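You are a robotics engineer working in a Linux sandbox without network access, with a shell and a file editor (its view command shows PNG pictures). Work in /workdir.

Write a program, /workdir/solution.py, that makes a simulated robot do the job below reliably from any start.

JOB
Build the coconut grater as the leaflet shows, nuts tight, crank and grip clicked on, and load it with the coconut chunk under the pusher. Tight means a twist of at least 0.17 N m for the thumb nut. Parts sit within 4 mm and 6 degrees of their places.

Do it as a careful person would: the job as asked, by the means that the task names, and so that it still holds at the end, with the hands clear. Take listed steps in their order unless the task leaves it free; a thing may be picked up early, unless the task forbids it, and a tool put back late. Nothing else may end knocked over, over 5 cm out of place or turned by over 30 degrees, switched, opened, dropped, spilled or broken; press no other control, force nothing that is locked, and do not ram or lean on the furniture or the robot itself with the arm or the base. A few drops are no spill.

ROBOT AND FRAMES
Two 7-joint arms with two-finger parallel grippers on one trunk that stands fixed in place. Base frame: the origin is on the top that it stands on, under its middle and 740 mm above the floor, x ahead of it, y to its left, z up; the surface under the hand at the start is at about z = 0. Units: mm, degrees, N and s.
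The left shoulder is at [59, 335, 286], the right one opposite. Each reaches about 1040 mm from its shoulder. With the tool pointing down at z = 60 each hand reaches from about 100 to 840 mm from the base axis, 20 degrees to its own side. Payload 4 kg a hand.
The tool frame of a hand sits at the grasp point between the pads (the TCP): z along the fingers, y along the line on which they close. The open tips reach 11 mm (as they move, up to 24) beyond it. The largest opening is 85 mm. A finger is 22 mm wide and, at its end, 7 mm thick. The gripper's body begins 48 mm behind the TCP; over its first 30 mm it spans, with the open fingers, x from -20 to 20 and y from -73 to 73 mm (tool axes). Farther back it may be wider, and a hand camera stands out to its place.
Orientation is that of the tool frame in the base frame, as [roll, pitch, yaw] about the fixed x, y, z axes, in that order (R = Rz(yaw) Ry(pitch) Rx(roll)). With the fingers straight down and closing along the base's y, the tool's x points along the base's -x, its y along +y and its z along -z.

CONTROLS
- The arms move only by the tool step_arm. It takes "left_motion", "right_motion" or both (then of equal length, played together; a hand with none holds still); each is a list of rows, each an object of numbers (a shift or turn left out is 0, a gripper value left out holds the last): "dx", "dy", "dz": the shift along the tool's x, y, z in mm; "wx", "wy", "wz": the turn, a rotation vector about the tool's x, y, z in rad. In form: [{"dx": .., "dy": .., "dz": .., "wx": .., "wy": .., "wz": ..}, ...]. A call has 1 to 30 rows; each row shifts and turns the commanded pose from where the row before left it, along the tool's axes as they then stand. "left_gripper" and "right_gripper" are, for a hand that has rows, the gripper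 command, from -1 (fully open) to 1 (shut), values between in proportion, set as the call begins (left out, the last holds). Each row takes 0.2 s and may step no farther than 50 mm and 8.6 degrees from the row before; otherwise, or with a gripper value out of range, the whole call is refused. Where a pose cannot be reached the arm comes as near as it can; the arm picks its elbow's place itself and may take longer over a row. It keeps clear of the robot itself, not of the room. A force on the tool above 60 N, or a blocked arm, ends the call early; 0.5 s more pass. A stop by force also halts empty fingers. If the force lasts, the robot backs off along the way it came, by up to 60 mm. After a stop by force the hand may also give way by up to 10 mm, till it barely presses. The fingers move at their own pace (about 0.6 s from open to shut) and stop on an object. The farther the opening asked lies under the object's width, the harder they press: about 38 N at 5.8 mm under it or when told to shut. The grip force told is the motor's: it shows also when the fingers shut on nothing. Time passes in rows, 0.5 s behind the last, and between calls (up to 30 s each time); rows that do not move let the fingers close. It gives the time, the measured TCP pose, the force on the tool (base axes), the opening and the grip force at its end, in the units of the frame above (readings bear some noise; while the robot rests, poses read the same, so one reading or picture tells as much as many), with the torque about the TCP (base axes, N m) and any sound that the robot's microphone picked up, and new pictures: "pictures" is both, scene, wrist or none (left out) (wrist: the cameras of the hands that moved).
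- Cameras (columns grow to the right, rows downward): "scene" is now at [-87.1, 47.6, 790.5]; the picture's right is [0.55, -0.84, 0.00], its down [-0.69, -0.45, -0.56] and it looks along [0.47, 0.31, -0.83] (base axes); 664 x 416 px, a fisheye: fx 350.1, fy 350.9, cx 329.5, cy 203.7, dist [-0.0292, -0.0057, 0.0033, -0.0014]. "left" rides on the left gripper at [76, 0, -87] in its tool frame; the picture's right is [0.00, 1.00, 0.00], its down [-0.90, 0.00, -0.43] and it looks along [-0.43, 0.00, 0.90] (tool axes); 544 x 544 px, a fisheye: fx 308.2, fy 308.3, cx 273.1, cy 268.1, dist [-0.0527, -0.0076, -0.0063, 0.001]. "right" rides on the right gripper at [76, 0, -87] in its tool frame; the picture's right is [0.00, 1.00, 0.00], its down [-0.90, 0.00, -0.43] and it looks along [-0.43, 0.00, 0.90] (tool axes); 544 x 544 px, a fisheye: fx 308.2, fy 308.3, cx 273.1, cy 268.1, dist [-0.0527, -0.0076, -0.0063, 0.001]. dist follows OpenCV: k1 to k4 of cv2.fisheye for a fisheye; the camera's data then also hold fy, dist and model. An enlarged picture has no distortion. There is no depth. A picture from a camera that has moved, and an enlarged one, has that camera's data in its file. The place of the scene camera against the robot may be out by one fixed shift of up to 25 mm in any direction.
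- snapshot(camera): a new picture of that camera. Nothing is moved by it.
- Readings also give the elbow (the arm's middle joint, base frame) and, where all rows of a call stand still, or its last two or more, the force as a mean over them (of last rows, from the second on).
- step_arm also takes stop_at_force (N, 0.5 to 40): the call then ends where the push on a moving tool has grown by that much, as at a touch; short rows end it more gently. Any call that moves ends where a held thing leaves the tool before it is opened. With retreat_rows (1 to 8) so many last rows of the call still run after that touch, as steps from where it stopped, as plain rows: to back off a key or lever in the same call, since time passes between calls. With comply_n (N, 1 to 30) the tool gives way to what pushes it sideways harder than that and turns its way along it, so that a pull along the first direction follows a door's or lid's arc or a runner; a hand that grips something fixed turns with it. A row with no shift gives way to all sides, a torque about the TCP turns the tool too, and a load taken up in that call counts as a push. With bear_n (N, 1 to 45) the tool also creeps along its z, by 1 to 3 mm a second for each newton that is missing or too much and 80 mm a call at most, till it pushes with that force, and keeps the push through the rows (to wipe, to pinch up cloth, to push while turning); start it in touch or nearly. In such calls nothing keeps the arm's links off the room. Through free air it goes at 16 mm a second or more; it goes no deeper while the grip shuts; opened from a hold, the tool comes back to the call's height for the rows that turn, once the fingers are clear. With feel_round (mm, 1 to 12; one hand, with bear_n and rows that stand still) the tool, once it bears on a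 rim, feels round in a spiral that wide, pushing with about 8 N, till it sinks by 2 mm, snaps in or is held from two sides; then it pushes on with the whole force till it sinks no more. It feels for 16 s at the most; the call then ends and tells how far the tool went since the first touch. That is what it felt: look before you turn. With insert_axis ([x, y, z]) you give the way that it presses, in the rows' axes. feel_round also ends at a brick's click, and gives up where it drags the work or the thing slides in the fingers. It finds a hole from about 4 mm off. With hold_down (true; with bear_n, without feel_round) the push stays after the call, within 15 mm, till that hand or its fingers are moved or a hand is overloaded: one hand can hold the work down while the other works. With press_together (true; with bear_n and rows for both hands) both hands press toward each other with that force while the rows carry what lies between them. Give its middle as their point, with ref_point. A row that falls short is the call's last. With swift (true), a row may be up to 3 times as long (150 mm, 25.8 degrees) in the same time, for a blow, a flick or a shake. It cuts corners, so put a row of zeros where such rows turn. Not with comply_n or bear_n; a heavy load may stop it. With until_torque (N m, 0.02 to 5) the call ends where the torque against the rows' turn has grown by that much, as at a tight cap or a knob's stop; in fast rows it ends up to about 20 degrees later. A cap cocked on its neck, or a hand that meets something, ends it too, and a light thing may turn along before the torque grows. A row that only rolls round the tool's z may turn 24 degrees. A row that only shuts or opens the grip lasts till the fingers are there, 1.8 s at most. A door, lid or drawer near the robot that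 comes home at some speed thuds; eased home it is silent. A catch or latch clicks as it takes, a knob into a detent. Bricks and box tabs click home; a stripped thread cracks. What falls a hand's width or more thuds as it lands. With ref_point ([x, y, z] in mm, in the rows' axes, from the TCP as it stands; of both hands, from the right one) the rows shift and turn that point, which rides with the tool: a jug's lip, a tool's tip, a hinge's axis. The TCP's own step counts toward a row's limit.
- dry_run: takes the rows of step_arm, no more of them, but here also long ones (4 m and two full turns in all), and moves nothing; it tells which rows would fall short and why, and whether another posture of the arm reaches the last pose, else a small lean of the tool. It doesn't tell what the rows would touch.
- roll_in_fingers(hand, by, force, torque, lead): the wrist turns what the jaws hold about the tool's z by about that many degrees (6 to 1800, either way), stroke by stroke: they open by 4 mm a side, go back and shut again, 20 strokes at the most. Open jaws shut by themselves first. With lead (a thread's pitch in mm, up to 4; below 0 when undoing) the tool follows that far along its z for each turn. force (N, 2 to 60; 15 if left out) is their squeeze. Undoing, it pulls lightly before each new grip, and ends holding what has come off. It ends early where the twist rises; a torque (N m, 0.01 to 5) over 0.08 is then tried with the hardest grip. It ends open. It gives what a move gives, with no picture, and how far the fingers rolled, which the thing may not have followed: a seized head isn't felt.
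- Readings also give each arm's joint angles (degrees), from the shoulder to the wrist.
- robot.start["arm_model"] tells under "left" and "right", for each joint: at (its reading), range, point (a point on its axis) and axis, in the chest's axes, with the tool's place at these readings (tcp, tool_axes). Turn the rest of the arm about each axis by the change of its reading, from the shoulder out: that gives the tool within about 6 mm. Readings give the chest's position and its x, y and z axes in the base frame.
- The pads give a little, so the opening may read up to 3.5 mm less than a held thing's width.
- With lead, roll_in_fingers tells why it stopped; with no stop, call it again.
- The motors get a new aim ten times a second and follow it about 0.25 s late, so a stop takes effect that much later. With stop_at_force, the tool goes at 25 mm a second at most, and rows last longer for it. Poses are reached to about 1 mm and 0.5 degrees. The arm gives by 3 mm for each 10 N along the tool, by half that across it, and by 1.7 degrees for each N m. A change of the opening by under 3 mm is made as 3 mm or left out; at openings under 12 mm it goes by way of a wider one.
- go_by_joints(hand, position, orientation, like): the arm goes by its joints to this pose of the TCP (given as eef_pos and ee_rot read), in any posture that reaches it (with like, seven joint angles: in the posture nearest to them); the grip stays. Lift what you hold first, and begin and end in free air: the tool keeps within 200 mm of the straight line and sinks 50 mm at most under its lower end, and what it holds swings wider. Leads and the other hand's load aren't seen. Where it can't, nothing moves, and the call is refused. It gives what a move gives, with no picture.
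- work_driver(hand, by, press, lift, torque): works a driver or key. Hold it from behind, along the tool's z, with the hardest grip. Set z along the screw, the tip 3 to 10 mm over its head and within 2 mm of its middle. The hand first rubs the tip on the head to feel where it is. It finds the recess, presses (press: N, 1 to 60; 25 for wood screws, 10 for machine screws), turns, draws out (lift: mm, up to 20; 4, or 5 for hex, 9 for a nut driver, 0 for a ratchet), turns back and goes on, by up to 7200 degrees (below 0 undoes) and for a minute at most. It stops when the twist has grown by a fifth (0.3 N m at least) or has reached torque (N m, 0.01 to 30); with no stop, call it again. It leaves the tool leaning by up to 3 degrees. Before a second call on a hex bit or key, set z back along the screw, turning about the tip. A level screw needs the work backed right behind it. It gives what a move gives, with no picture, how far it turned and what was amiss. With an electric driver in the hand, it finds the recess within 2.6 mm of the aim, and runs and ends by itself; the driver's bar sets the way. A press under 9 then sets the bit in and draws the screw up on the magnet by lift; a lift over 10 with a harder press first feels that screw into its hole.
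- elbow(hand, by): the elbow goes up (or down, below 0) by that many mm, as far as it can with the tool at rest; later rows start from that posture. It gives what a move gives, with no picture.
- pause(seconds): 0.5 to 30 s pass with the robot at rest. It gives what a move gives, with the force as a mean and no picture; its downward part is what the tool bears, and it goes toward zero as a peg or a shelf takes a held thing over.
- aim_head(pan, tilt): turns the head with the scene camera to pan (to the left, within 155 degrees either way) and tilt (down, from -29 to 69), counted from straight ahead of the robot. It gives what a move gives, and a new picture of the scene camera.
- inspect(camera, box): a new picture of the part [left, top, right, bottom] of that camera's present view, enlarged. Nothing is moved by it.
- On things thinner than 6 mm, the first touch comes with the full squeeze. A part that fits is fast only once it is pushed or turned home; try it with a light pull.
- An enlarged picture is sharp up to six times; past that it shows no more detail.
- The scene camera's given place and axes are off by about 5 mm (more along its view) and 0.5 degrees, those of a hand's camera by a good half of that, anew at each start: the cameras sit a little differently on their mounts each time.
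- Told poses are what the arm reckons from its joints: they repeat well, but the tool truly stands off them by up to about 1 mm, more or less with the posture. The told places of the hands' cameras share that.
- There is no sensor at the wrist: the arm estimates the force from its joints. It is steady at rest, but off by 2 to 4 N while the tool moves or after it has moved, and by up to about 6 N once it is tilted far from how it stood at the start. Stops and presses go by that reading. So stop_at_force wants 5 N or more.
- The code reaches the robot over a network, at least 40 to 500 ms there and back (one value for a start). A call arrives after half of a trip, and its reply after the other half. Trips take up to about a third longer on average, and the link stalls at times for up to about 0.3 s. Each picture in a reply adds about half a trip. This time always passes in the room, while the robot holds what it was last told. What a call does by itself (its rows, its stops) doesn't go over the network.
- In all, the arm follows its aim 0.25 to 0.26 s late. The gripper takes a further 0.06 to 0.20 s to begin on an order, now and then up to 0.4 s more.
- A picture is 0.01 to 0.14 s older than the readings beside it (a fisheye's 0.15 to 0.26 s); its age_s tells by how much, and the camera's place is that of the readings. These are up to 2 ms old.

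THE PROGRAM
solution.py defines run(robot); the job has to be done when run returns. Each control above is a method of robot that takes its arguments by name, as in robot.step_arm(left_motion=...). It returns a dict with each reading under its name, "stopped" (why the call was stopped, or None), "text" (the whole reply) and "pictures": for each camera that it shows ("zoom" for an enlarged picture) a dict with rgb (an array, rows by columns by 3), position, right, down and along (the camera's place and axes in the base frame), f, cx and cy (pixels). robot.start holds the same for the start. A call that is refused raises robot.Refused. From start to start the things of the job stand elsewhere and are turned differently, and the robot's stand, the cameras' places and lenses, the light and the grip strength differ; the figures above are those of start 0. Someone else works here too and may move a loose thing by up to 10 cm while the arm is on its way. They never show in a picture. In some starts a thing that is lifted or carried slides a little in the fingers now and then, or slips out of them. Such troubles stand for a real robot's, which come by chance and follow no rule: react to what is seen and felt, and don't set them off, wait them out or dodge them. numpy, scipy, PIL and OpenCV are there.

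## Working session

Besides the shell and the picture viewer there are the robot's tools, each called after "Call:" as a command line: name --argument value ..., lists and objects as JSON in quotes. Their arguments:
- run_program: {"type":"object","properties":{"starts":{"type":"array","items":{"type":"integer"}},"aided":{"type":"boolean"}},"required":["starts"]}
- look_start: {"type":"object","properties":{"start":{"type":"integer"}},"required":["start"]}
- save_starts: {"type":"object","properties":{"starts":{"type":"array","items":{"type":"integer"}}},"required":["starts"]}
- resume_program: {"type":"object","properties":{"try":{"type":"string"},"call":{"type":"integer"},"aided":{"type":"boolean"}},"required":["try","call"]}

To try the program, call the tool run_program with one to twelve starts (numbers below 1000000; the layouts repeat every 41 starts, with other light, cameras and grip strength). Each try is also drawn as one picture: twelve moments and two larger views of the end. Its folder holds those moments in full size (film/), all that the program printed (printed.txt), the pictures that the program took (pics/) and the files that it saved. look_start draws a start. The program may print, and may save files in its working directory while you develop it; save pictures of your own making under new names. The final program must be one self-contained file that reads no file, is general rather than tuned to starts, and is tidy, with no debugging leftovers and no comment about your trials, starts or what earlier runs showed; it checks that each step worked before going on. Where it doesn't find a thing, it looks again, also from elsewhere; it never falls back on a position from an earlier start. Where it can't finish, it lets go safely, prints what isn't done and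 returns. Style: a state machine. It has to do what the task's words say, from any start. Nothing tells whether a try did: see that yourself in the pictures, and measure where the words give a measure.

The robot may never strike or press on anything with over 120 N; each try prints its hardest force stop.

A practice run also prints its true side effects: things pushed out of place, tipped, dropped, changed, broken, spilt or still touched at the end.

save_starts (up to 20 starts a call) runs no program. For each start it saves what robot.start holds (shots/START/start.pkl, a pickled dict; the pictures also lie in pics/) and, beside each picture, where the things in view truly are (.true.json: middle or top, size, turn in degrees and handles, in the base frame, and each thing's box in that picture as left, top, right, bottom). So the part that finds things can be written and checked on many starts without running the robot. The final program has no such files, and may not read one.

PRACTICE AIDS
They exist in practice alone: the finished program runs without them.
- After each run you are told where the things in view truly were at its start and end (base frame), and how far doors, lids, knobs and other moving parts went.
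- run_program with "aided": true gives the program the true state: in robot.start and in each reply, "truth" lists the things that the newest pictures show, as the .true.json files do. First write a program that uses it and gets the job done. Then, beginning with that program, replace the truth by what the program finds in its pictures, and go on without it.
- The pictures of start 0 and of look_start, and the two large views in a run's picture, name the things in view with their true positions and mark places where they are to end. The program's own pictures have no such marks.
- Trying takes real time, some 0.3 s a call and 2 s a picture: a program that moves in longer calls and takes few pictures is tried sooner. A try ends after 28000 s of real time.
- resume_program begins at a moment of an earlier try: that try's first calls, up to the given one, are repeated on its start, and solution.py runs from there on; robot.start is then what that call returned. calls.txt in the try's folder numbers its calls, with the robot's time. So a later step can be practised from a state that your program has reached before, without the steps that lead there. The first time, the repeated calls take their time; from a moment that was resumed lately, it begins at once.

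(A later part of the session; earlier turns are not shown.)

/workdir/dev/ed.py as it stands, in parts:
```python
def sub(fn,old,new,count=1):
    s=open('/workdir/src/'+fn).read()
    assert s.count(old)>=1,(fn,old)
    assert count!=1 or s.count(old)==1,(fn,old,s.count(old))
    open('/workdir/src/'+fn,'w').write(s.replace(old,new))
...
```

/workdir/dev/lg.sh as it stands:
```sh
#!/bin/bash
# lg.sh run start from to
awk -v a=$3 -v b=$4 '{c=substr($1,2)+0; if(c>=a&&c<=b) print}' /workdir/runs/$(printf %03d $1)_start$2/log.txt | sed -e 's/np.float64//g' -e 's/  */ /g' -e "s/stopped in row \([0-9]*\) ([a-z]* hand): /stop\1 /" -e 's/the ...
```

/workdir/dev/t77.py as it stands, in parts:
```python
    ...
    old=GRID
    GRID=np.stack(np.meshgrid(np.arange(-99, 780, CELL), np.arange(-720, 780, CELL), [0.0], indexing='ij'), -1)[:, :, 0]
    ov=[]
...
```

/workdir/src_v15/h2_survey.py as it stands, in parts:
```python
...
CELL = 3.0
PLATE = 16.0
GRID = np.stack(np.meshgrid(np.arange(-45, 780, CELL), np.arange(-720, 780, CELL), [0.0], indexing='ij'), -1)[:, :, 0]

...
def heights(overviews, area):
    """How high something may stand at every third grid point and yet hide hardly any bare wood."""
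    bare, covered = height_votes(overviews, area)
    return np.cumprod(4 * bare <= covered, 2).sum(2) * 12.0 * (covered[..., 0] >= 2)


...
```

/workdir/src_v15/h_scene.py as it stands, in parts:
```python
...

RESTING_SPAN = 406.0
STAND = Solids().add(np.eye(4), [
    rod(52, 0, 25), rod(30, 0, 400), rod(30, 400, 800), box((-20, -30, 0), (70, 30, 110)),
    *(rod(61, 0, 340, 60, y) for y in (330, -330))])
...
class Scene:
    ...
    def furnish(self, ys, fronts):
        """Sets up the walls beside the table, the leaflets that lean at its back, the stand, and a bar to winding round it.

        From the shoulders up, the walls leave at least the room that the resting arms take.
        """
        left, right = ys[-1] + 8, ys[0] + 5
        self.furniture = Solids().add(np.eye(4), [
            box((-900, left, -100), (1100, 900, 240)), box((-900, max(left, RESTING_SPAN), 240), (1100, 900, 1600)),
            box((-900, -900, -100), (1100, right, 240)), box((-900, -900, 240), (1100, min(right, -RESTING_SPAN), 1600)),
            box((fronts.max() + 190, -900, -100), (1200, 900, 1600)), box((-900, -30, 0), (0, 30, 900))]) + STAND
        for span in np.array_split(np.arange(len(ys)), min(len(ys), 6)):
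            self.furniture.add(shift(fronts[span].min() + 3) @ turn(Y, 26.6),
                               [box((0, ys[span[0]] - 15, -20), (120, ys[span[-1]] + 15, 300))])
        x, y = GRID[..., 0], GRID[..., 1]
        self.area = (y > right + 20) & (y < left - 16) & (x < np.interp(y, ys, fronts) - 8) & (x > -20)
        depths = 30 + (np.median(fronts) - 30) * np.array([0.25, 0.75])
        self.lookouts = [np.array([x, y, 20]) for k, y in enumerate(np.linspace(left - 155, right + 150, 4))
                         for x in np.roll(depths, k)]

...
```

View /workdir/pics/a.jpg

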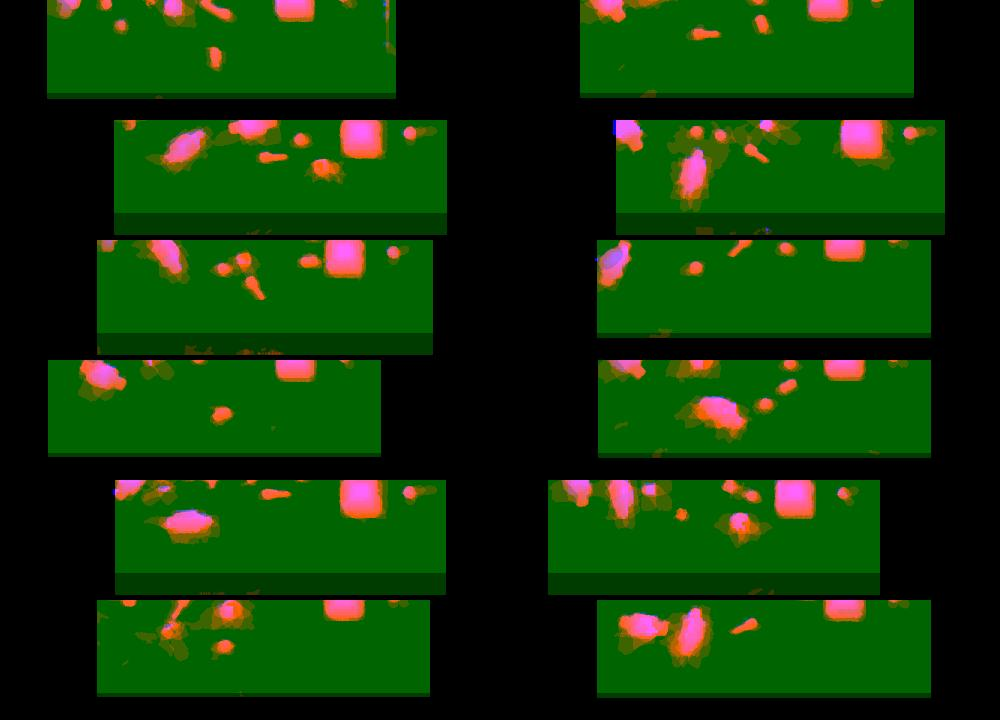

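```bash
cd /workdir && cat dev/e29.py; cat dev/hook.py; cat dev/build.py; cat dev/ed.py; dev/lg.sh 56 83 686 735 200 | head -60
```

```text
DEV.update(mishaps=20,cpu=2000,simtime=3600)

# ================= dev hook =================
import pickle, base64, traceback, time as _time, zlib, io
from PIL import Image
np.set_printoptions(precision=1,suppress=True,linewidth=200)
def wrap(d): return (d+180)%360-180
DEV=dict(calls=0,pics=0,link=None,verbose=False,truth={},quiet=False)
LOG=open('log.txt','w',buffering=1)
def P(*a): print('[%d %.0fs]'%(DEV['calls'],DEV['link'].readings['time']),*a,file=LOG)
_print=print
def print(*a,**k):
    if k: return _print(*a,**k)
    _print('[%d]'%DEV['calls'],*a); P('!!',*a)
    import sys; e=sys.exc_info()[1]
    if e is not None and not isinstance(e,Mishap): _print(traceback.format_exc()[-700:]); DEV['bugs']=DEV.get('bugs',0)+1
def show(T):
    return '%s rpy%s'%(T[:3,3].round(1),Rotation.from_matrix(T[:3,:3]).as_euler('xyz',degrees=True).round(1))
def delta(A,B):
    return 'd%s r%s'%((B[:3,3]-A[:3,3]).round(1),np.degrees(Rotation.from_matrix(B[:3,:3]@A[:3,:3].T).as_rotvec()).round(1))
_call=Link.call
def call(self,control,**a):
    t0=self.readings['time']; q0={h:np.array(self.readings[h+'_joint angles']) for h in('left','right')}
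    try: r=_call(self,control,**a)
    except Exception as e:
        P('REFUSED',control,str(e)[:60],a.get('hand',''),q0.get(a.get('hand'),''),np.round(a.get('like',0)),np.round(a.get('position',0))); raise
    DEV['calls']+=1
    extra=[l[:90] for l in r['text'].split('\n') if not l.startswith(('time','left_','right_','chest','head','left joints','right joints','truth'))]
    if control=='go_by_joints':
        h=a['hand']; q=np.array(r[h+'_joint angles'])
        if DEV['verbose'] or r['stopped'] or abs(q-a['like']).max()>4 or 'heard' in r['text']: P('  go',h,'dq %.0f'%abs(q-q0[h]).max(),'off %.1f'%abs(q-a['like']).max(),q.round(),r[h+'_eef_pos'],extra)
    elif control=='step_arm':
        for h in('left','right'):
          if h+'_motion' in a:
            if DEV['state']=='INSERT':
                arm=DEV['job'].arm; e=(arm.tool-arm.aim)[:3,3]; w=DEV['job'].part.inward; P('  lag',(e-w*(e@w)).round(1),'%.1f'%(e@w),'%.1f deg'%gap(arm.tool,arm.aim)[1])
            if extra or r['stopped'] or DEV['verbose'] or 'stop_at_force' in a or DEV['state'] in('CLICK','TURN_CRANK') or (DEV['state']=='GRASP' and r[h+'_grip_force']>3):
                P('  step',h,len(a[h+'_motion']),{k[-7:]:round(v,2) if isinstance(v,float) else v for k,v in a.items() if 'motion' not in k},r[h+'_eef_pos'],'F',r[h+'_wrist_force'],'w',r[h+'_grip_width'],r[h+'_grip_force'],extra or '')
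    elif control not in('inspect','snapshot','aim_head'):
        h=a.get('hand','left')
        P('  ',control,'pos',r[h+'_eef_pos'],r[h+'_ee_rot'],'w',r[h+'_grip_width'],extra)
    return r
Link.call=call
def overlay(view,items):
    im=view.rgb.copy()
    for shape,T,col in items:
        p,_,s=shape.outline(apply(inverse(T),view.eye),700); w=apply(T,p); w=w[unhidden(w,view.eye,view.screens)]
        for u in view.project(w):
            if 0<=u[0]<im.shape[1]-1 and 0<=u[1]<im.shape[0]-1: im[int(round(u[1])),int(round(u[0]))]=col
    return im
_locate=locate
def near_truth(name,mid):
    ts=[t for t in DEV['link'].readings.get('truth',[]) if t['name'].endswith(name) and 'top' not in t['name'] and 'mill' not in t['name']]
    if not ts: return ''
    t=min(ts,key=lambda t:np.linalg.norm(t['centre']-mid)); return 'err%s y%s t%s'%((mid-t['centre']).round(1),t.get('yaw'),t.get('tilt'))
def locate(views,shape,guess,spread,frame=None,**k):
    T,s=_locate(views,shape,guess,spread,frame,**k); DEV.setdefault('scores',[]).append((T,s))
    job=DEV.get('job'); name=next((p.kind.label for p in job.scene.parts if p.kind.shape.pieces is shape.pieces),'group').split()[-1]
    if not DEV['quiet']:
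        DEV['pics']+=1
        P('  locate',name+('PEG' if shape.focus else ''),'%.2f'%s,delta(guess,T),near_truth(name,apply(T,(shape.low+shape.high)/2)),'#%d'%DEV['pics'])
        Image.fromarray(overlay(views[0],[(shape,T,(0,0,255))])).save('L%03d_%s.jpg'%(DEV['pics'],name),quality=85)
    return T,s
_recognise=recognise
def recognise(view,blob,wanted):
    DEV['quiet']=True; s=_recognise(view,blob,wanted); DEV['quiet']=False; DEV['pics']+=1
    name=s.kind.label.split()[-1] if s else 'none'
    P('  blob',blob.mean(0)[:2].round(),len(blob),name,'%.2f'%s.merit if s else '',near_truth(name,s.middle) if s else '','#%d'%DEV['pics'])
    Image.fromarray(overlay(view,[(s.kind.shape,s.pose,(0,0,255))] if s else [])).save('R%03d_%s.jpg'%(DEV['pics'],name),quality=80)
    return s
_prop_up=prop_up
def prop_up(view,sighting,supports):
    DEV['quiet']=True; s=_prop_up(view,sighting,supports); DEV['quiet']=False
    if s is not sighting:
        DEV['pics']+=1; name=s.kind.label.split()[-1]
        P('  propped',name,'%.2f>%.2f'%(sighting.merit,s.merit),'tilt %.0f'%angle_between(s.pose[:3,2],Z),near_truth(name,s.middle),'#%d'%DEV['pics'])
        Image.fromarray(overlay(view,[(s.kind.shape,s.pose,(0,0,255))])).save('R%03d_p%s.jpg'%(DEV['pics'],name),quality=80)
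    return s
_swing=Job.sight_swing
def sight_swing(self,view,crank):
    DEV['quiet']=True; DEV['scores']=[]; r=_swing(self,view,crank); DEV['quiet']=False; DEV['pics']+=1
    P('  swing',r,'%.1f'%crank.swung,' '.join('%.0f:%.0f'%(heading((inverse(crank.ideal)@T)[:3,0]),100*s) for T,s in DEV['scores']),near_truth('crank',crank.middle),'#%d'%DEV['pics'])
    Image.fromarray(overlay(view,[(crank.kind.shape,crank.pose,(0,0,255))])).save('L%03d_swing.jpg'%DEV['pics'],quality=85)
    return r
Job.sight_swing=sight_swing
_preference=preference
def preference(*a):
    v=_preference(*a); P('  preference %.0f'%v); return v
_merit_of=merit_of
def merit_of(*a):
    v=_merit_of(*a)
    if not DEV['quiet']: P('  merit %.2f'%v)
    return v
def fixed(job):
    d={('cls',k):v for k,v in globals().items() if isinstance(v,type)}
    d['link',]=job.link
    for a in job.arms: d['chain',a.side]=a.chain; d['lens',a.side]=a.lens
    for p in job.scene.parts:
        d['kind',p.kind.label]=p.kind
        for i,g in enumerate(p.kind.grasps): d['grasp',p.kind.label,i]=g
    d['shut',]=SHUT
    for i,g in enumerate(CHUTE_GRASPS): d['chute',i]=g
    for i,g in enumerate(CRANK_PIN_GRASPS): d['crankpin',i]=g
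    return d
def save_state(job,state):
    ids={id(v):k for k,v in fixed(job).items()}
    class Pk(pickle.Pickler):
        def persistent_id(s,o): return repr(ids[id(o)]) if id(o) in ids else None
    b=io.BytesIO(); Pk(b,2).dump(dict(state=state.name,calls=DEV['calls'],job=vars(job),heard=job.link.heard,readings={k:v for k,v in job.link.readings.items() if k not in('pictures','text')}))
    open('state_%04d_%s.pkl'%(DEV['calls'],state.name),'wb').write(zlib.compress(b.getvalue()))
def load_state(job,data):
    objs={repr(k):v for k,v in fixed(job).items()}
    class Up(pickle.Unpickler):
        def persistent_load(s,k): return objs[k]
    d=Up(io.BytesIO(zlib.decompress(data))).load(); vars(job).update(d['job']); DEV['calls']=d['calls']; DEV['readings']=d.get('readings'); job.link.heard=d['heard']
    for p,q in zip(job.scene.parts,leaflet()):
        for k in('seat','travel','play','turns','peg','slack'): setattr(p,k,getattr(q,k))
    for pl in [job.plan,job.helper]+job.plans:
        if pl: vars(pl).setdefault('path',None)
    for p in job.scene.parts:
        if p.lost and p.pose is not None and p.trace is None: p.trace=p.middle
    for a in job.arms: vars(a).setdefault('shunned',[]); vars(a).setdefault('balked',None)
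    return State[d['state']]
def wrap_states(cls):
    for st in State:
        n=st.name.lower()
        if hasattr(cls,n):
            def make(f,st):
                def g(self):
                    DEV['state']=st.name
                    if st.name in('CHOOSE','GRASP','CARRY','ALIGN','INSERT','SCREW','CLICK','VERIFY','RECOVER','STEADY','SEARCH','FINISH','TURN_CRANK','RELEASE','GO_TO_CRANK','MAP','STUDY'): save_state(self,st)
                    pl=self.plan
                    P(st.name,self.part.kind.label if self.part and st.name not in('CHOOSE','STUDY','SEARCH') else '',
                      '%s %.1f %s'%(pl.arm.side,pl.price,pl.arm.tool[:3,2].round(2).tolist()) if st.name in('GRASP','ALIGN','SET_DOWN') else '')
                    if DEV.get('stop') and DEV['stop'](self,st): return State.DONE
                    if DEV.get('bugs',0)>1 or self.mishaps>DEV.get('mishaps',9) or _time.process_time()>DEV.get('cpu',900) or self.link.readings['time']>DEV.get('simtime',2600):
                        print('DEV LIMIT'); return State.DONE
                    if st.name=='SEARCH':
                        DEV['searches']=DEV.get('searches',0)+1
                        if DEV['searches']>14: print('DEV LIMIT searches'); return State.DONE
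                    return f(self)
                return g
            setattr(cls,n,make(getattr(cls,n),st))
class Resumed:
    def __init__(s,robot,first):
        s.__dict__['r']=robot; s.__dict__['start']={**first,**robot.start,'pictures':first['pictures']}
    def __getattr__(s,n): return getattr(s.r,n)
def run(robot):
    cls=globals().get('DevJob',Job); wrap_states(cls)
    blob=globals().get('BLOB') and pickle.loads(zlib.decompress(base64.b64decode(BLOB)))
    if blob: robot=Resumed(robot,blob['first'])
    else:
        first=dict(robot.start); first['pictures']={k:{**v,'rgb':np.zeros_like(v['rgb'])} for k,v in first['pictures'].items()}; first.pop('truth',None)
        pickle.dump(first,open('first.pkl','wb'))
    job=cls(robot); DEV['job']=job; DEV['link']=job.link
    if blob: pickle.dump(blob['first'],open('first.pkl','wb'))
    t=_time.process_time()
    try:
        if blob:
            st=load_state(job,blob['state'])
            if hasattr(job,'resumed'): st=job.resumed(st) or st
            job.run(st)
        else: job.run()
    except Exception: print(traceback.format_exc()[-900:])
    _print('drops',sum('TESTDROP' in l for l in open('log.txt')))
    P('end; cpu %.0f s'%(_time.process_time()-t)); save_state(job,State.DONE)
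    if 'truth' in job.link.readings: audit(job)
def audit(job):
    ts=job.link.call('snapshot',camera='scene').get('truth',[]); sc=job.scene
    b=[t for t in ts if t['name'].endswith('base')]
    if not b: return P('audit: no base')
    B=shift(*b[0]['centre'][:2],0)@turn(Z,b[0]['yaw']); sc.base.pose=B; out=[]
    for p in sc.parts[1:]:
        name=p.kind.label.split()[-1]; c=[t for t in ts if t['name'].endswith(name) and 'top' not in t['name'] and 'mill' not in t['name']]
        if not c or not p.fitted: out.append(name+' ?'); continue
        want=apply(p.ideal,p.kind.shape.middle); t=min(c,key=lambda t:np.linalg.norm(t['centre']-want))
        out.append('%s%s y%.0f t%s'%(name,((t['centre']-want)@B[:3,:3]).round().astype(int).tolist(),wrap(t['yaw']-b[0]['yaw']),t['tilt']))
    P('audit',' '.join(out).replace(', ',','))
"""build.py [dev|exp.py] [run:start:call[:STATE]]  -> solution.py ; no args = final program"""
import sys,glob,pickle,base64,zlib
src=''.join(open(f).read() for f in sorted(glob.glob('/workdir/src/*.py')))
args=sys.argv[1:]
if args:
    src+=open('/workdir/dev/hook.py').read()
    for a in args:
        if a.endswith('.py'): src+='\n'+open('/workdir/dev/'+a).read()
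        elif ':' in a:
            r,s,c,*st=a.split(':'); d=glob.glob(f'/workdir/runs/{int(r):03d}_start{s}')[0]
            f=sorted(glob.glob(f'{d}/state_{int(c):04d}_{st[0] if st else "*"}.pkl'))[0]; print(f)
            blob=dict(first=pickle.load(open(d+'/first.pkl','rb')),state=open(f,'rb').read())
            src+='\nBLOB=%r\n'%base64.b64encode(zlib.compress(pickle.dumps(blob))).decode()
compile(src,'solution.py','exec')
open('/workdir/solution.py','w').write(src); print(len(src.split('\n')),'lines')
def sub(fn,old,new,count=1):
    s=open('/workdir/src/'+fn).read()
    assert s.count(old)>=1,(fn,old)
    assert count!=1 or s.count(old)==1,(fn,old,s.count(old))
    open('/workdir/src/'+fn,'w').write(s.replace(old,new))
def method(fn,name,new):
    """replace a def (method or function) by new text"""
    import re
    s=open('/workdir/src/'+fn).read()
    ms=list(re.finditer(r'^( *)def %s\('%name,s,re.M)); assert len(ms)==1,(name,len(ms))
    m=ms[0]; ind=len(m.group(1)); lines=s[m.start():].split('\n'); n=1
    while n<len(lines) and (not lines[n].strip() or len(lines[n])-len(lines[n].lstrip())>ind): n+=1
    while not lines[n-1].strip(): n-=1
    open('/workdir/src/'+fn,'w').write(s[:m.start()]+new.strip('\n')+'\n'+'\n'.join(lines[n:]))
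[687 1644s] CARRY pusher 
[688 1644s] !! carry: the pusher has left the fingers
[688 1644s] RECOVER pusher 
[689 1646s] step left 3 {'gripper': -0.08} [122.4, -186.2, 211.2] F [0.7, 1.2, -1.6] w 45.9 0.1 ['heard: thud']
[689 1646s] CHOOSE 
[689 1646s] SEARCH 
[692 1649s] blob [ 200. -300.] 1742 pusher 0.85 err[ 0.1 -0.8 0.1] y-166.0 t90 #199
[693 1649s] blob [ 332. -273.] 116 pusher 0.46 err[193.9 -27.3 18.5] y-166.0 t90 #200
[693 1649s] CHOOSE 
[693 1649s] STUDY 
[695 1657s] locate pusher 0.86 d[ 0.2 0.2 -0.2] r[ 0. -0. -0.3] err[ 0.1 -0.7 -0.1] y-166.0 t90 #201
[695 1657s] merit 1.05
[695 1657s] locate pusher 0.24 d[ 2. -7.5 -0. ] r[-0. 0. -0.3] err[-3.8 9.6 18.5] y-166.0 t90 #202
[695 1657s] merit 0.30
[695 1657s] CHOOSE 
[695 1657s] APPROACH pusher 
[698 1668s] GRASP pusher left 15.5 [-0.11, -0.7, -0.71]
[700 1670s] locate pusher 0.77 d[ 0.3 -0.3 -0.1] r[ 0. -0. -1.] err[-0.1 -1.2 -0.2] y-166.0 t90 #203
[702 1673s] locate pusher 0.83 d[-0.4 0. 0.3] r[-0. 0. 0.9] err[ 0.1 -1. 0.1] y-166.0 t90 #204
[703 1676s] step left 9 {'t_force': 10} [134.5, -222.4, 28.3] F [0.0, 2.4, 3.5] w 51.9 0.0 
[704 1679s] step left 3 {'gripper': 1.0} [135.0, -222.2, 28.6] F [0.6, 1.0, 2.7] w 32.1 40.6 
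[704 1679s] LIFT pusher 
[706 1683s] CARRY pusher 
[707 1683s] locate pusher 0.71 d[ 1.2 -1.1 0.8] r[ 0. 0. -0.2] err[-0.9 -2.2 -2. ] y-177.0 t90 #205
[709 1692s] go left dq 34 off 1.7 [ 54. 37. -36. 112. 16. 20. -36.] [65.3, -166.5, 107.3] ['stopped (left hand): the held thing left the tool; the commanded pose is now the measured ']
[709 1692s] !! carry: the left arm was stopped on its way (stopped (left hand): the held thing left the tool; the commanded pose is now the measured one)
[709 1692s] RECOVER pusher 
[710 1694s] CHOOSE 
[710 1694s] SEARCH 
[714 1701s] blob [ -12. -112.] 42 pusher 0.51 err[ 22.7 -14.3 0.2] y148.0 t90 #206
[717 1707s] blob [ 226. -311.] 1594 pusher 0.42 err[ 354. -234.5 -0. ] y148.0 t90 #207
[718 1707s] blob [ -12. -110.] 59 pusher 0.58 err[ 22.1 -13.6 0.2] y148.0 t90 #208
[719 1707s] blob [ 93. -388.] 53 pusher 0.26 err[ 147.6 -275.6 18.5] y148.0 t90 #209
[720 1707s] blob [ 30. -285.] 25 pusher 0.54 err[ 64.2 -170.1 18.5] y148.0 t90 #210
[721 1707s] blob [ 60. -288.] 12 none #211
[724 1718s] blob [ 213. -312.] 1398 pusher 0.03 err[ 215.2 -166.5 18.5] y148.0 t90 #212
[725 1718s] blob [ 332. -273.] 111 pusher 0.44 err[ 368.3 -167.5 18.5] y148.0 t90 #213
[726 1718s] blob [ -12. -114.] 45 pusher 0.75 err[ 25.3 -14.4 18.6] y148.0 t90 #214
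[726 1718s] CHOOSE 
[726 1718s] STUDY 
[728 1728s] locate pusher 0.28 d[ 2.3 3.7 -0. ] r[ 0. -0. -3.6] err[ 27.6 -10.7 18.5] y148.0 t90 #215
[728 1728s] merit 0.34
[730 1734s] locate pusher 0.52 d[-7. -0.3 0.2] r[0. 0. 0.2] err[ 18.3 -14.7 18.7] y148.0 t90 #216
[730 1734s] merit 0.63
[730 1734s] !! study: what was taken for the pusher is something else
[730 1734s] RECOVER pusher 
[731 1737s] CHOOSE 
[731 1737s] SEARCH 
[734 1739s] blob [ -12. -112.] 44 pusher 0.52 err[ 21. -13.3 18.5] y148.0 t90 #217
```

```bash
cd /workdir && python3 - <<'EOF'
exec(open('/workdir/dev/ed.py').read())
sub('h2_survey.py',"np.arange(-45, 780, CELL)","np.arange(-99, 780, CELL)")
sub('h_scene.py',"RESTING_SPAN = 406.0\n","RESTING_SPAN = 406.0\nTABLE_DEPTH = 635.0\n")
sub('h_scene.py',"""        self.area = (y > right + 20) & (y < left - 16) & (x < np.interp(y, ys, fronts) - 8) & (x > -20)
""","""        rear = np.median(fronts) - TABLE_DEPTH
        self.area = (y > right + 20) & (y < left - 16) & (x < np.interp(y, ys, fronts) - 8) & (x > rear + 18)
""")
open('/workdir/dev/e31.py','w').write('''DEV.update(mishaps=20,cpu=2000,simtime=3600)
class DevJob(Job):
    def resumed(self,st):
        sc=self.scene
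        if sc.area.shape!=GRID.shape[:2]:
            sc.area=np.vstack([np.tile(sc.area[22],(18,1)),sc.area]); sc.area[18:40]=sc.area[40]; sc.area&=GRID[...,0]>-80
            sc.heights=np.vstack([0*sc.heights[:6],sc.heights])
''')
EOF
grep -n "area\|GRID" src/i_choice.py src/g_plan.py; python3 dev/build.py dev e31.py 56:83:710:SEARCH
```

```text
src/i_choice.py:224:    cells = GRID[::6, ::6][(scene.area & (GRID[..., 0] > 60))[::6, ::6]]
/workdir/runs/056_start83/state_0710_SEARCH.pkl
3274 lines
```

```bash
cd /workdir && cat src/i_choice.py
```

```text
# ----------------------------------------------------------------------------
# Choosing which hand takes a part how, and whether it is set down on the way.
# ----------------------------------------------------------------------------

LOOK = shift(0, 0, -105)
HOVER = shift(-20, 0, -65)
LEAD_IN = 9.0
STROKE = 30.0
NUDGE = 60.0
SHUT = Grasp(np.eye(4), 0.0, 0.0, 0.0)
PAD_CORNERS = Shape(pads(24)).corners
CHUTE_GRASPS = grasps((0, 0, 62), -Z, Y, 41.5, 14, (-30, -45, -15), spare=20, best_tilt=-30)
CRANK_PIN_GRASPS = grasps((0, 0, 16.5), -Y, X, 7.5, 8.5, (15, 30, 45), spare=20, best_tilt=30, side_cost=1.5)

CRAMPED = 12.0
SET_DOWN_PRICE = 6.0
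FAILURE_PRICE = 4.0
NUDGE_PRICE = 6.0
TUMBLE_PRICE = 60.0


@dataclass
class Plan:
    """A hand, its grasp, which of the part's like sides it is used on, the tool's path and the postures at its ends.

    spot: the pose in which the part is to be set down. helper: the plan for the other hand to steady the grater.
    """
    arm: Arm
    grasp: Grasp
    turned: np.ndarray
    path: np.ndarray
    first: np.ndarray
    last: np.ndarray
    price: float
    spot: np.ndarray = None
    helper: 'Plan' = None


class Ways:
    """Paths of the tool, each for one of the grasps, one of the part's like sides and one of its places."""

    def __init__(self, grasps, paths, grasp=0, turned=np.eye(4), place=0, prices=None):
        self.grasps, self.paths, self.prices = grasps, paths, prices
        self.grasp, self.place = np.broadcast_to(grasp, len(paths)), np.broadcast_to(place, len(paths))
        self.turned = np.broadcast_to(turned, (len(paths), 4, 4))

    def priced(self, part, carrying, around, built, spare=(0, -6)):
        """Prices the paths by the room that they leave the hand, and its load between the keys carrying.

        spare: the least room that the hand and the load must keep from the things around.
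        """
        self.prices = np.full(len(self.paths), np.inf)
        for k in np.unique(self.grasp):
            grasp, live = self.grasps[k], np.flatnonzero(self.grasp == k)
            hand, load = hand_spheres(grasp.opening), cover(part.kind.solids, inverse(grasp.tool))
            live = live[above_table(self.paths[live], np.concatenate([hand, hand_spheres(grasp.width)])) > 0.3]
            self.prices[live] = grasp.cost / 2
            for spheres, keys, solids, least, wanted in ((hand, slice(None), around, spare[0], 20),
                                                         (hand, slice(None), built, 0, 5),
                                                         (load, carrying, around, spare[1], 10)):
                live = live[np.isfinite(self.prices[live])]
                if len(live):
                    room = room_for(self.paths[live, keys], spheres, solids)
                    self.prices[live] += 2 * crowding(room - least, wanted - least)
        return self


class Options:
    """The postures in which an arm can follow ways."""

    def __init__(self, arm, ways, solids, helper=None):
        found = postures(arm, ways.paths, ways.prices, solids, 5000)
        self.arm, self.ways, self.helper = arm, ways, helper
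        self.path, self.first, self.last, self.price = found.path, found.first, found.last, found.price
        self.place, self.grasp = ways.place[self.path], ways.grasp[self.path]

    def cheapest(self, places=1):
        """The least price for each place and grasp."""
        table = np.full((places, len(self.ways.grasps)), np.inf)
        np.minimum.at(table, (self.place, self.grasp), self.price)
        return table

    def plans(self, onward=0.0, spots=None):
        """The best few plans from where the arm is, at most two for a path."""
        totals = self.price + onward + effort(self.arm.joints[None], self.first)[0]
        chosen = []
        for k in np.argsort(totals)[:200]:
            if np.isfinite(totals[k]) and len(chosen) < 8 and (self.path[chosen] == self.path[k]).sum() < 2:
                chosen.append(k)
        return [Plan(self.arm, self.ways.grasps[self.grasp[k]], self.ways.turned[self.path[k]], self.ways.paths[self.path[k]],
                     self.first[k], self.last[k], totals[k], None if spots is None else spots[self.place[k]], self.helper)
                for k in chosen]


def lifted(tool):
    return moved(tool, max(70, 210 - tool[2, 3]) * Z)


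def exits(scene, part):
    """Shifts that free a part which is stuck on the way to its seat, or lies under the grater; none if it may go straight up."""
    if part.host is None or not part.host.fitted:
        return []
    off = part.pose[:3, 3] - part.target[:3, 3]
    if np.linalg.norm(np.cross(off, part.inward)) < 6 and np.linalg.norm(off) < part.travel + 3:
        return [-part.inward * (part.travel + LEAD_IN)]
    shifts = np.array([200 * Z] + [90 * level(way) + rise * Z for rise in (65, 25) for way in range(0, 360, 45)])
    paths = np.array([(moved(part.pose, 10 * s / s[2] * min(s[2] / 50, 1)), moved(part.pose, s)) for s in shifts])
    room = np.minimum(room_for(paths, cover(part.kind.solids, np.eye(4)), scene.built(part) + scene.around(part)), 4)
    ranks = np.argsort(-room, kind='stable')[:5]
    return [] if room[0] > room.max() - 1 else list(shifts[ranks[room[ranks] > room.max() - 2]])


def table_ways(scene, part, grasps, places=None):
    """Paths that take the part from where it lies, or from other places; backward, they put it there."""
    turns, shifts = np.array(part.kind.symmetries), exits(scene, part) if places is None else []
    turned = turns[:, None] @ np.array([g.settling if places is None else np.eye(4) for g in grasps])
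    tools = (part.pose[None] if places is None else places)[:, None, None] @ turned @ np.array([g.tool for g in grasps])
    upright = (tools[..., 2, 2] < -0.25) & (np.abs(tools[..., 2, 1]) < 0.45)
    place, side, grasp, way = np.nonzero(upright[..., None].repeat(len(shifts) or 1, -1))
    paths = [(T @ LOOK, T, moved(T, shifts[k]) if shifts else lifted(T)) for T, k in zip(tools[place, side, grasp], way)]
    ways = Ways(grasps, np.reshape(paths, (-1, 3, 4, 4)), grasp, turned[side, grasp], place)
    around, load = scene.around(part), cover(part.kind.solids, part.pose)
    overlap = min(around.clearance(load[None, :, :3], load[:, 3])[0], 0) if places is None else 0
    return ways.priced(part, slice(1, 3), around, scene.built(part), (0, overlap - 6))


def tumble_ways(scene, part, grasp, cell):
    """Paths that let the part go just over the table, so far tilted that it falls on another side; and its poses there."""
    tools = np.array([pose(cell) @ turn(Z, yaw) @ turn(level(way), tilt) @ turn(Y, 180)
                      for yaw in range(0, 360, 45) for way in range(0, 360, 45) for tilt in (40, 52, 64)])
    lowest = (part.corners(inverse(grasp.tool)) @ tools[:, 2, :3].T).min(0)
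    tools[:, 2, 3] += np.maximum(3 - lowest, 4 - above_table(tools[:, None], hand_spheres(grasp.opening)))
    spots = tools @ inverse(grasp.tool)
    ways = Ways([grasp], np.array([(lifted(T), T, T @ LOOK) for T in tools]), place=np.arange(len(tools)))
    ways.priced(part, slice(0, 2), scene.around(part), scene.built(part))
    ways.prices += (tools[:, 2, 3] + lowest) / 3 + 25 * spots[:, 2, :3] @ part.pose[2, :3]
    return ways, spots


def nudge_ways(scene, part):
    """Paths on which the shut fingers come down beside the part and push it toward where there is more room."""
    hand, solids, corners = hand_spheres(0), scene.around(part) + scene.built(part), part.corners()
    load, (bottom, top) = cover(part.kind.solids, part.pose), np.percentile(corners[:, 2], (0, 100))
    tools = np.array([turn(level(way), tilt) @ turn(Z, roll) @ turn(Y, 180) @ shift(0, 0, 4 - tip_reach(0))
                      for way, tilt in [(0, 0)] + [(way, tilt) for way in range(0, 360, 30) for tilt in (22, 42, 60)]
                      for roll in range(0, 360, 30)])
    lowest = max(bottom, 0) + 1.5 - above_table(tools[:, None], hand)

    def merit(spot):
        room = solids.clearance((spot + np.array([0, 60, 150])[:, None] * Z)[None], np.zeros(3), 120)[0]
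        return room - 0.25 * np.linalg.norm(spot[:2] - (340, 0)) - 1.5 * max(170 - spot[0], 0)

    paths, prices = [], []
    for way in map(level, range(0, 360, 30)):
        gain = merit(part.middle + NUDGE * way) - merit(part.middle)
        here, along = room_for(np.array([(np.eye(4), pose(reach * way)) for reach in (0, NUDGE)]), load, solids)
        for z in np.arange(top - 12, bottom - 18, -30) if gain > -5 and along > min(here, 0) - 3 else ():
            start = part.middle + way * (((corners[corners[:, 2] > z - 20] - part.middle) @ way).min() - 14)
            for T in (moved(T, (*start[:2], max(z, least))) for T, least in zip(tools, lowest) if least < top - 5):
                paths.append((T @ LOOK, T, moved(T, (NUDGE + 8) * way), moved(T, NUDGE * way) @ LOOK))
                prices.append((NUDGE - gain) / 8 + max(z, 0) / 15)
    paths, prices, body = np.reshape(paths, (-1, 4, 4, 4)), np.array(prices), scene.solids(lambda p: p is part)
    for keys, things, wanted in (([1, 1], solids, 12), ([0, 1], body, 4), ([0, 1, 2, 3], solids, 12)):
        live = np.isfinite(prices)
        if live.any():
            prices[live] += crowding(room_for(paths[live][:, keys], hand, things), wanted)
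    return Ways([SHUT], paths, prices=prices)


def fit_path(part, home):
    """The tool's poses for a fitting: hovering, about to enter, letting go, drawn back."""
    before = moved(home, -part.inward * (part.travel + LEAD_IN))
    if part.fastening == 'drops':
        mouth = apply(part.host.pose, part.host.kind.shape.high * Z)[2]
        home = moved(home, max(mouth + 3 - apply(home, PAD_CORNERS)[:, 2].min(), 0) * Z)
    hover = before @ HOVER
    return moved(hover, -part.inward * max((hover - before)[:3, 3] @ part.inward, 0)), before, home, home @ LOOK


def fit_ways(scene, part, grasps, beside):
    turns = np.array(part.turns or part.kind.symmetries)
    homes = part.target @ turns[:, None] @ np.array([g.tool for g in grasps])
    side, grasp = np.nonzero((homes[..., 2, 2] < 0.1) & [g.fitting for g in grasps])
    paths = np.reshape([fit_path(part, home) for home in homes[side, grasp]], (-1, 4, 4, 4))
    ways = Ways(grasps, paths, grasp, turns[side])
    ways.priced(part, slice(0, 3), scene.around(part) + beside, scene.built(part), (4, 4))
    if part.fastening == 'screws':
        ways.paths = np.concatenate([paths, paths[:, 2:3] @ turn(Z, STROKE), paths[:, 2:3] @ turn(Z, -STROKE)], 1)
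    return ways


def steady_plans(scene, part, arm):
    """Ways to hold the grater by its chute, leaning away from the crank."""
    hood = scene.hood
    paths = np.array([(hood.ideal @ g.tool @ LOOK, hood.ideal @ g.tool) for g in CHUTE_GRASPS])
    ways = Ways(CHUTE_GRASPS, paths, np.arange(len(paths)))
    ways.priced(hood, slice(0, 2), scene.around(part), Solids())
    return Options(arm, ways, scene.around(part) + scene.built(part)).plans()


def handle_arc(grip):
    """How far the crank's handle is from where it hangs, at steps on its way there."""
    crank = grip.host
    places = [(crank.pose @ turn(Z, -angle) @ grip.seat)[:3, 3] for angle in np.linspace(0, crank.swung, 7)]
    return np.array(places) - places[-1]


def swing_ways(scene, beside):
    """Paths that take the crank by its handle and lead it round, the hand not turning, till it hangs."""
    grip, crank = scene.grip, scene.grip.host
    grasps = [g for g in grip.kind.grasps if g.fitting] if grip.fitted else CRANK_PIN_GRASPS
    turns = np.array(grip.kind.symmetries)
    tools = grip.ideal @ turns[:, None] @ np.array([g.tool for g in grasps])
    side, grasp = np.nonzero(tools[..., 2, 2] < 0.1)
    arcs = [[moved(T, offset) for offset in handle_arc(grip)] for T in tools[side, grasp]]
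    paths = np.array([(arc[0] @ LOOK, *arc[::2], arc[-1] @ LOOK) for arc in arcs])
    ways = Ways(grasps, paths, grasp, turns[side])
    built = scene.built(crank).add(crank.pose, crank.kind.solids[:1])
    return ways.priced(grip, slice(1, 5), scene.around() + beside, built, (4, 0))


def free_places(scene, part):
    """Poses in which the part could lie on free patches of the table."""
    cells = GRID[::6, ::6][(scene.area & (GRID[..., 0] > 60))[::6, ::6]]
    solids = scene.around(part) + scene.workspace() + Solids(balls=[np.append(scene.due.middle, 90)] * (part is not scene.due))
    room = solids.clearance(cells[:, None] + np.array([10, 60, 150])[:, None] * Z, np.zeros(3), 200) - part.kind.shape.radius
    merit = np.where(room > 10, np.minimum(room, 85) - 0.06 * np.linalg.norm(cells - (340, 0, 0), axis=1), -np.inf)
    places = []
    for _ in range(3):
        if np.isfinite(merit.max()):
            cell = cells[merit.argmax()]
            merit[np.linalg.norm(cells - cell, axis=1) < 160] = -np.inf
            for rest in part.kind.rests:
                period = 360 / len(part.kind.symmetries) if abs(rest[2, 2]) > 0.99 else 360
                places += [pose(cell) @ turn(Z, yaw) @ rest for yaw in np.arange(0, period, 45)]
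    return np.reshape(places, (-1, 4, 4))


class Planner:
    """Finds the ways to handle one part."""

    def __init__(self, scene, part, arms):
        self.scene, self.part, self.arms = scene, part, arms
        self.due = part is scene.due
        self.later = scene.ahead(part)

    def other(self, arm):
        return self.arms[arm is self.arms[0]]

    def options(self, arm, ways):
        other = self.other(arm)
        return Options(arm, ways, self.scene.around(self.part) + self.scene.built(self.part) + arm_solids(other, other.rest))

    def at_grater(self, scene, arm, make_ways, steadied):
        """The options for work on the grater, on ways made to pass the other hand, which steadies it if that is asked."""
        part, other = scene.parts[self.scene.parts.index(self.part)], self.other(arm)
        helpers = steady_plans(scene, part, other)[::2] if steadied else [None]
        tried = []
        for helper in helpers or [None]:
            beside = arm_solids(other, other.rest, *((helper.first, helper.last) if helper else ()))
            ways = make_ways(beside)
            ways.prices += helper.price / 2 if helper else 0.0 if helpers else np.inf
            tried.append(Options(arm, ways, scene.around(part) + scene.built(part) + beside, helper))
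            if tried[-1].cheapest().min() < CRAMPED / 2:
                break
        return min(tried, key=lambda options: options.cheapest().min())

    def fittings(self, arm, grasps):
        """The options for fitting the part when it is due."""
        part = self.later.parts[self.scene.parts.index(self.part)]
        return self.at_grater(self.later, arm, partial(fit_ways, self.later, part, grasps), part.fastening == 'clicks')

    def swing_plans(self):
        """Ways to lead the crank round, the best first."""
        plans = [plan for arm in self.arms for plan in self.at_grater(self.scene, arm, partial(swing_ways, self.scene), True).plans()]
        return sorted(plans, key=lambda plan: plan.price + plan.arm.resting)

    def penalties(self, arm, grasps):
        """For each grasp, a price for the times that it has failed with this arm."""
        return np.array([FAILURE_PRICE * sum(side == arm.side and g is grasp for side, g in self.part.failures) for grasp in grasps])

    def stops(self):
        """Poses to set the part down in, the price of going on from each, and the prices of each arm and grasp there."""
        grasps, places = self.part.kind.grasps, free_places(self.scene, self.part)
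        ways = table_ways(self.scene, self.part, grasps, places)
        there = np.array([self.options(arm, ways).cheapest(len(places)) for arm in self.arms])
        fitting = np.array([self.fittings(arm, grasps).cheapest() + self.penalties(arm, grasps) for arm in self.arms])
        fitting = fitting if self.due else np.minimum(fitting, 40)
        onward = SET_DOWN_PRICE + (there + fitting).min((0, 2))
        again = (there + onward[:, None]).min(1, keepdims=True, initial=np.inf)
        return places, SET_DOWN_PRICE + (there + np.minimum(fitting, again)).min((0, 2)), there

    def fetchings(self, grasps):
        """For each arm, the options for taking the part from where it lies."""
        ways = table_ways(self.scene, self.part, grasps)
        return [self.options(arm, ways) for arm in self.arms]

    def fetch_price(self):
        return min(options.cheapest().min() for options in self.fetchings(self.part.kind.grasps))

    def fetch_plans(self):
        """Ways to fetch the part from which the job can go on, the best first."""
        kind = self.part.kind
        fetchings, plans = self.fetchings(kind.grasps), []
        for fetch in fetchings:
            fetch.price += self.penalties(fetch.arm, kind.grasps)[fetch.grasp] + (0.0 if self.other(fetch.arm).resting else 0.7)
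            if self.part is self.scene.base:
                plans += fetch.plans()
            elif self.due and len(fetch.path):
                fitting, onward = self.fittings(fetch.arm, kind.grasps), np.full(len(fetch.path), np.inf)
                for k in np.intersect1d(fetch.grasp, fitting.grasp):
                    a, b = fetch.grasp == k, fitting.grasp == k
                    onward[a] = (effort(fetch.last[a], fitting.first[b]) + fitting.price[b]).min(1)
                plans += fetch.plans(onward)
        cramped = all(plan.price > CRAMPED for plan in plans)
        if cramped and not self.part.fitted and any(len(fetch.path) for fetch in fetchings):
            _, onward, there = self.stops()
            for fetch, prices in zip(fetchings, there):
                plans += fetch.plans((prices + onward[:, None]).min(0, initial=np.inf)[fetch.grasp])
                if self.due and self.part.upset and np.isfinite(onward).any():
                    plans += fetch.plans(TUMBLE_PRICE - 20 * fetch.ways.paths[fetch.path, 1, 2, 2])
        return sorted(plans, key=lambda plan: plan.price)

    def rescue_plans(self):
        """Ways to get a cornered part into the open, by a rough grasp or a nudge, if it could be fitted from there."""
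        if self.part.moves > 8 or not np.isfinite(self.stops()[1]).any():
            return []
        grasps, nudges = self.part.kind.rough_grasps, nudge_ways(self.scene, self.part)
        plans = [plan for fetch in self.fetchings(grasps) for plan in fetch.plans(self.penalties(fetch.arm, grasps)[fetch.grasp])]
        plans += [plan for arm in self.arms for plan in self.options(arm, nudges).plans(NUDGE_PRICE + self.penalties(arm, [SHUT]))]
        return sorted(plans, key=lambda plan: plan.price)

    def carry_plans(self, arm, grasp):
        """Ways to fit or set down the part that the arm holds, the best first."""
        plans = self.fittings(arm, [grasp]).plans() if self.due and grasp.fitting else []
        if not plans or plans[0].price > CRAMPED / 2 + SET_DOWN_PRICE:
            places, onward, _ = self.stops()
            for fall in (0, 7, 15):
                ways = table_ways(self.scene, self.part, [grasp], shift(0, 0, fall) @ places)
                ways.paths = ways.paths[:, ::-1]
                putting = self.options(arm, ways)
                plans += putting.plans(np.minimum(onward, 2 * TUMBLE_PRICE)[putting.place], places)
                if plans:
                    break
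            if len(places) and self.part.upset and all(plan.price > TUMBLE_PRICE for plan in plans):
                ways, spots = tumble_ways(self.scene, self.part, grasp, places[0, :3, 3] * (1, 1, 0))
                plans += self.options(arm, ways).plans(TUMBLE_PRICE, spots)
        return sorted(plans, key=lambda plan: plan.price)


def building_price(scene, arms, base):
    """The price of the hardest sideways fitting with the base at that pose, were no loose part in the way."""
    scene = scene.ahead(scene.base)
    scene.move(scene.base, base)
    for part in scene.parts[1:]:
        part.pose = None
    worst = 0.0
    for part in scene.parts[:0:-1]:
        if abs((part.host.ideal[:3, :3] @ part.way)[2]) < 0.5 and np.isfinite(worst):
            planner = Planner(scene, part, arms)
            worst = max(worst, min(planner.fittings(arm, part.kind.grasps).cheapest().min() for arm in arms))
    return worst


def better_base(scene, arms, origin):
    """A pose close to its origin for the base, if the grater could hardly be built were it only a little off where it stands."""
    base = scene.base
    best, least = None, max(building_price(scene, arms, moved(base.pose, 6 * way)) for way in (X, -Y)) - SET_DOWN_PRICE
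    if least < CRAMPED - SET_DOWN_PRICE:
        return None
    poses = np.array([moved(origin @ turn(Z, yaw), reach * level(way)) for yaw in (0, 12, -12, 24, -24)
                      for reach, way in [(0, 0)] + [(r, w) for r in (20, 40) for w in range(0, 360, 45)]])
    fixed = scene.furniture + scene.clutter
    sides = np.array([(40, -140, 40, 0), (200, 0, 80, 0), (230, 0, 200, 0)])
    room = sum(fixed.clearance(placed(point[None], poses), np.zeros(1), 90) for point in sides)
    paths = np.stack([np.tile(base.pose, (len(poses), 1, 1)), poses], 1)
    plate = cover(base.kind.solids[:1], np.eye(4))
    room -= np.where(room_for(paths, plate, fixed) > 2, 0, np.inf) + 25 * (room_for(paths, plate, scene.around()) < 2)
    for T in poses[np.argsort(-room)[:8]]:
        price = building_price(scene, arms, T)
        if price < least:
            best, least = T, price
    return best


def in_the_way(scene, goal):
    """The loose parts that the base would run into on its way to that pose."""
    path, plate = np.array([[scene.base.pose, goal]]), cover(scene.base.kind.solids[:1], np.eye(4))
    return [part for part in scene.parts if not part.fitted and room_for(path, plate, scene.solids(lambda p: p is part))[0] < 2]


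def cornered(scene, part, arms):
    """Tells whether the grater, as it grows, will shut in a part that is still easy to take."""
    later = scene.ahead(part)
    then = Planner(later, later.parts[scene.parts.index(part)], arms).fetch_price()
    part.checked = then < CRAMPED or part.moves >= 2
    return not part.checked and Planner(scene, part, arms).fetch_price() + SET_DOWN_PRICE < then


def neighbours(scene, part):
    """The loose parts that stand near a part or its seat, the nearest first."""
    def distance(other):
        return min(np.linalg.norm((other.middle - point)[:2]) for point in (part.middle, part.target[:3, 3] - 60 * part.inward))

    return sorted((p for p in scene.parts if not p.fitted and p is not part and p.moves < 3 and distance(p) < 200), key=distance)


def blockers(scene, part, arms):
    """The neighbours whose removal alone makes way for a part."""
    for other in neighbours(scene, part):
        without = scene.ahead(part)
        without.parts[scene.parts.index(other)].pose = None
        if Planner(without, without.due, arms).fetch_plans():
            yield other
```

Call:
resume_program --try "056_start83" --call 710 --aided true

```text
start 83: the program ran to its end; ended at 2057 s after 156 calls; force stops 0; side effects: none; picture: runs/057_start83/film.png
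truly, at the start (base frame, mm): green grater base middle [414.0, 63.0, 23.0], turned -166.0 degrees; white catch bowl middle [353.0, 243.0, 21.0], turned -175.0 degrees; square post middle [300.0, 346.0, 51.0], turned 13.0 degrees; lock pin middle [151.0, -42.0, 9.0], turned -177.0 degrees; drum cradle middle [181.0, 214.0, 35.0], turned 38.0 degrees; grater drum middle [355.0, -92.0, 46.0], turned -169.0 degrees; feed hood middle [245.0, 20.0, 39.0], turned -170.0 degrees; coconut chunk middle [250.0, 387.0, 12.0], turned 4.0 degrees; wooden pusher middle [123.0, -185.0, 35.0], turned -170.0 degrees; thumb nut middle [200.0, -121.0, 12.0], turned -80.0 degrees; thumb nut middle [471.0, -165.0, 12.0], turned -122.0 degrees; grater crank middle [384.0, -192.0, 11.0], turned -64.0 degrees; crank grip middle [456.0, 214.0, 11.0], turned 84.0 degrees; coconut grater leaflet middle [634.0, 130.0, 133.0], turned -90.0 degrees; rusty cone middle [400.0, -270.0, 26.0], turned -90.0 degrees; brass top nut middle [330.0, -270.0, 11.0], turned -90.0 degrees
truly, at the end (base frame, mm): green grater base middle [414.0, 63.0, 23.0], turned -166.0 degrees; white catch bowl middle [445.0, 70.0, 37.0], turned -131.0 degrees; square post middle [376.0, 53.0, 67.0], turned -166.0 degrees; lock pin middle [373.0, 62.0, 32.0], turned -166.0 degrees; drum cradle middle [376.0, 52.0, 136.0], turned -166.0 degrees; grater drum middle [363.0, 49.0, 151.0], turned -76.0 degrees; feed hood middle [376.0, 53.0, 190.0], turned -166.0 degrees; coconut chunk middle [376.0, 49.0, 187.0], turned 13.0 degrees; wooden pusher middle [377.0, 52.0, 234.0], turned 104.0 degrees; thumb nut middle [362.0, 107.0, 171.0], turned -112.0 degrees; thumb nut middle [390.0, -2.0, 171.0], turned -86.0 degrees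; grater crank middle [316.0, 39.0, 117.0], turned 96.0 degrees; crank grip middle [301.0, 36.0, 82.0], turned 106.0 degrees
[749] lift: the left arm did not get through (stopped in row 8 (left hand): the held thing left the tool; the commanded pose is now the measured one)
[776] carry: the left arm was stopped on its way (stopped (left hand): the held thing left the tool; the commanded pose is now the measured one)
[865] The grater is built and loaded.
drops 0
```

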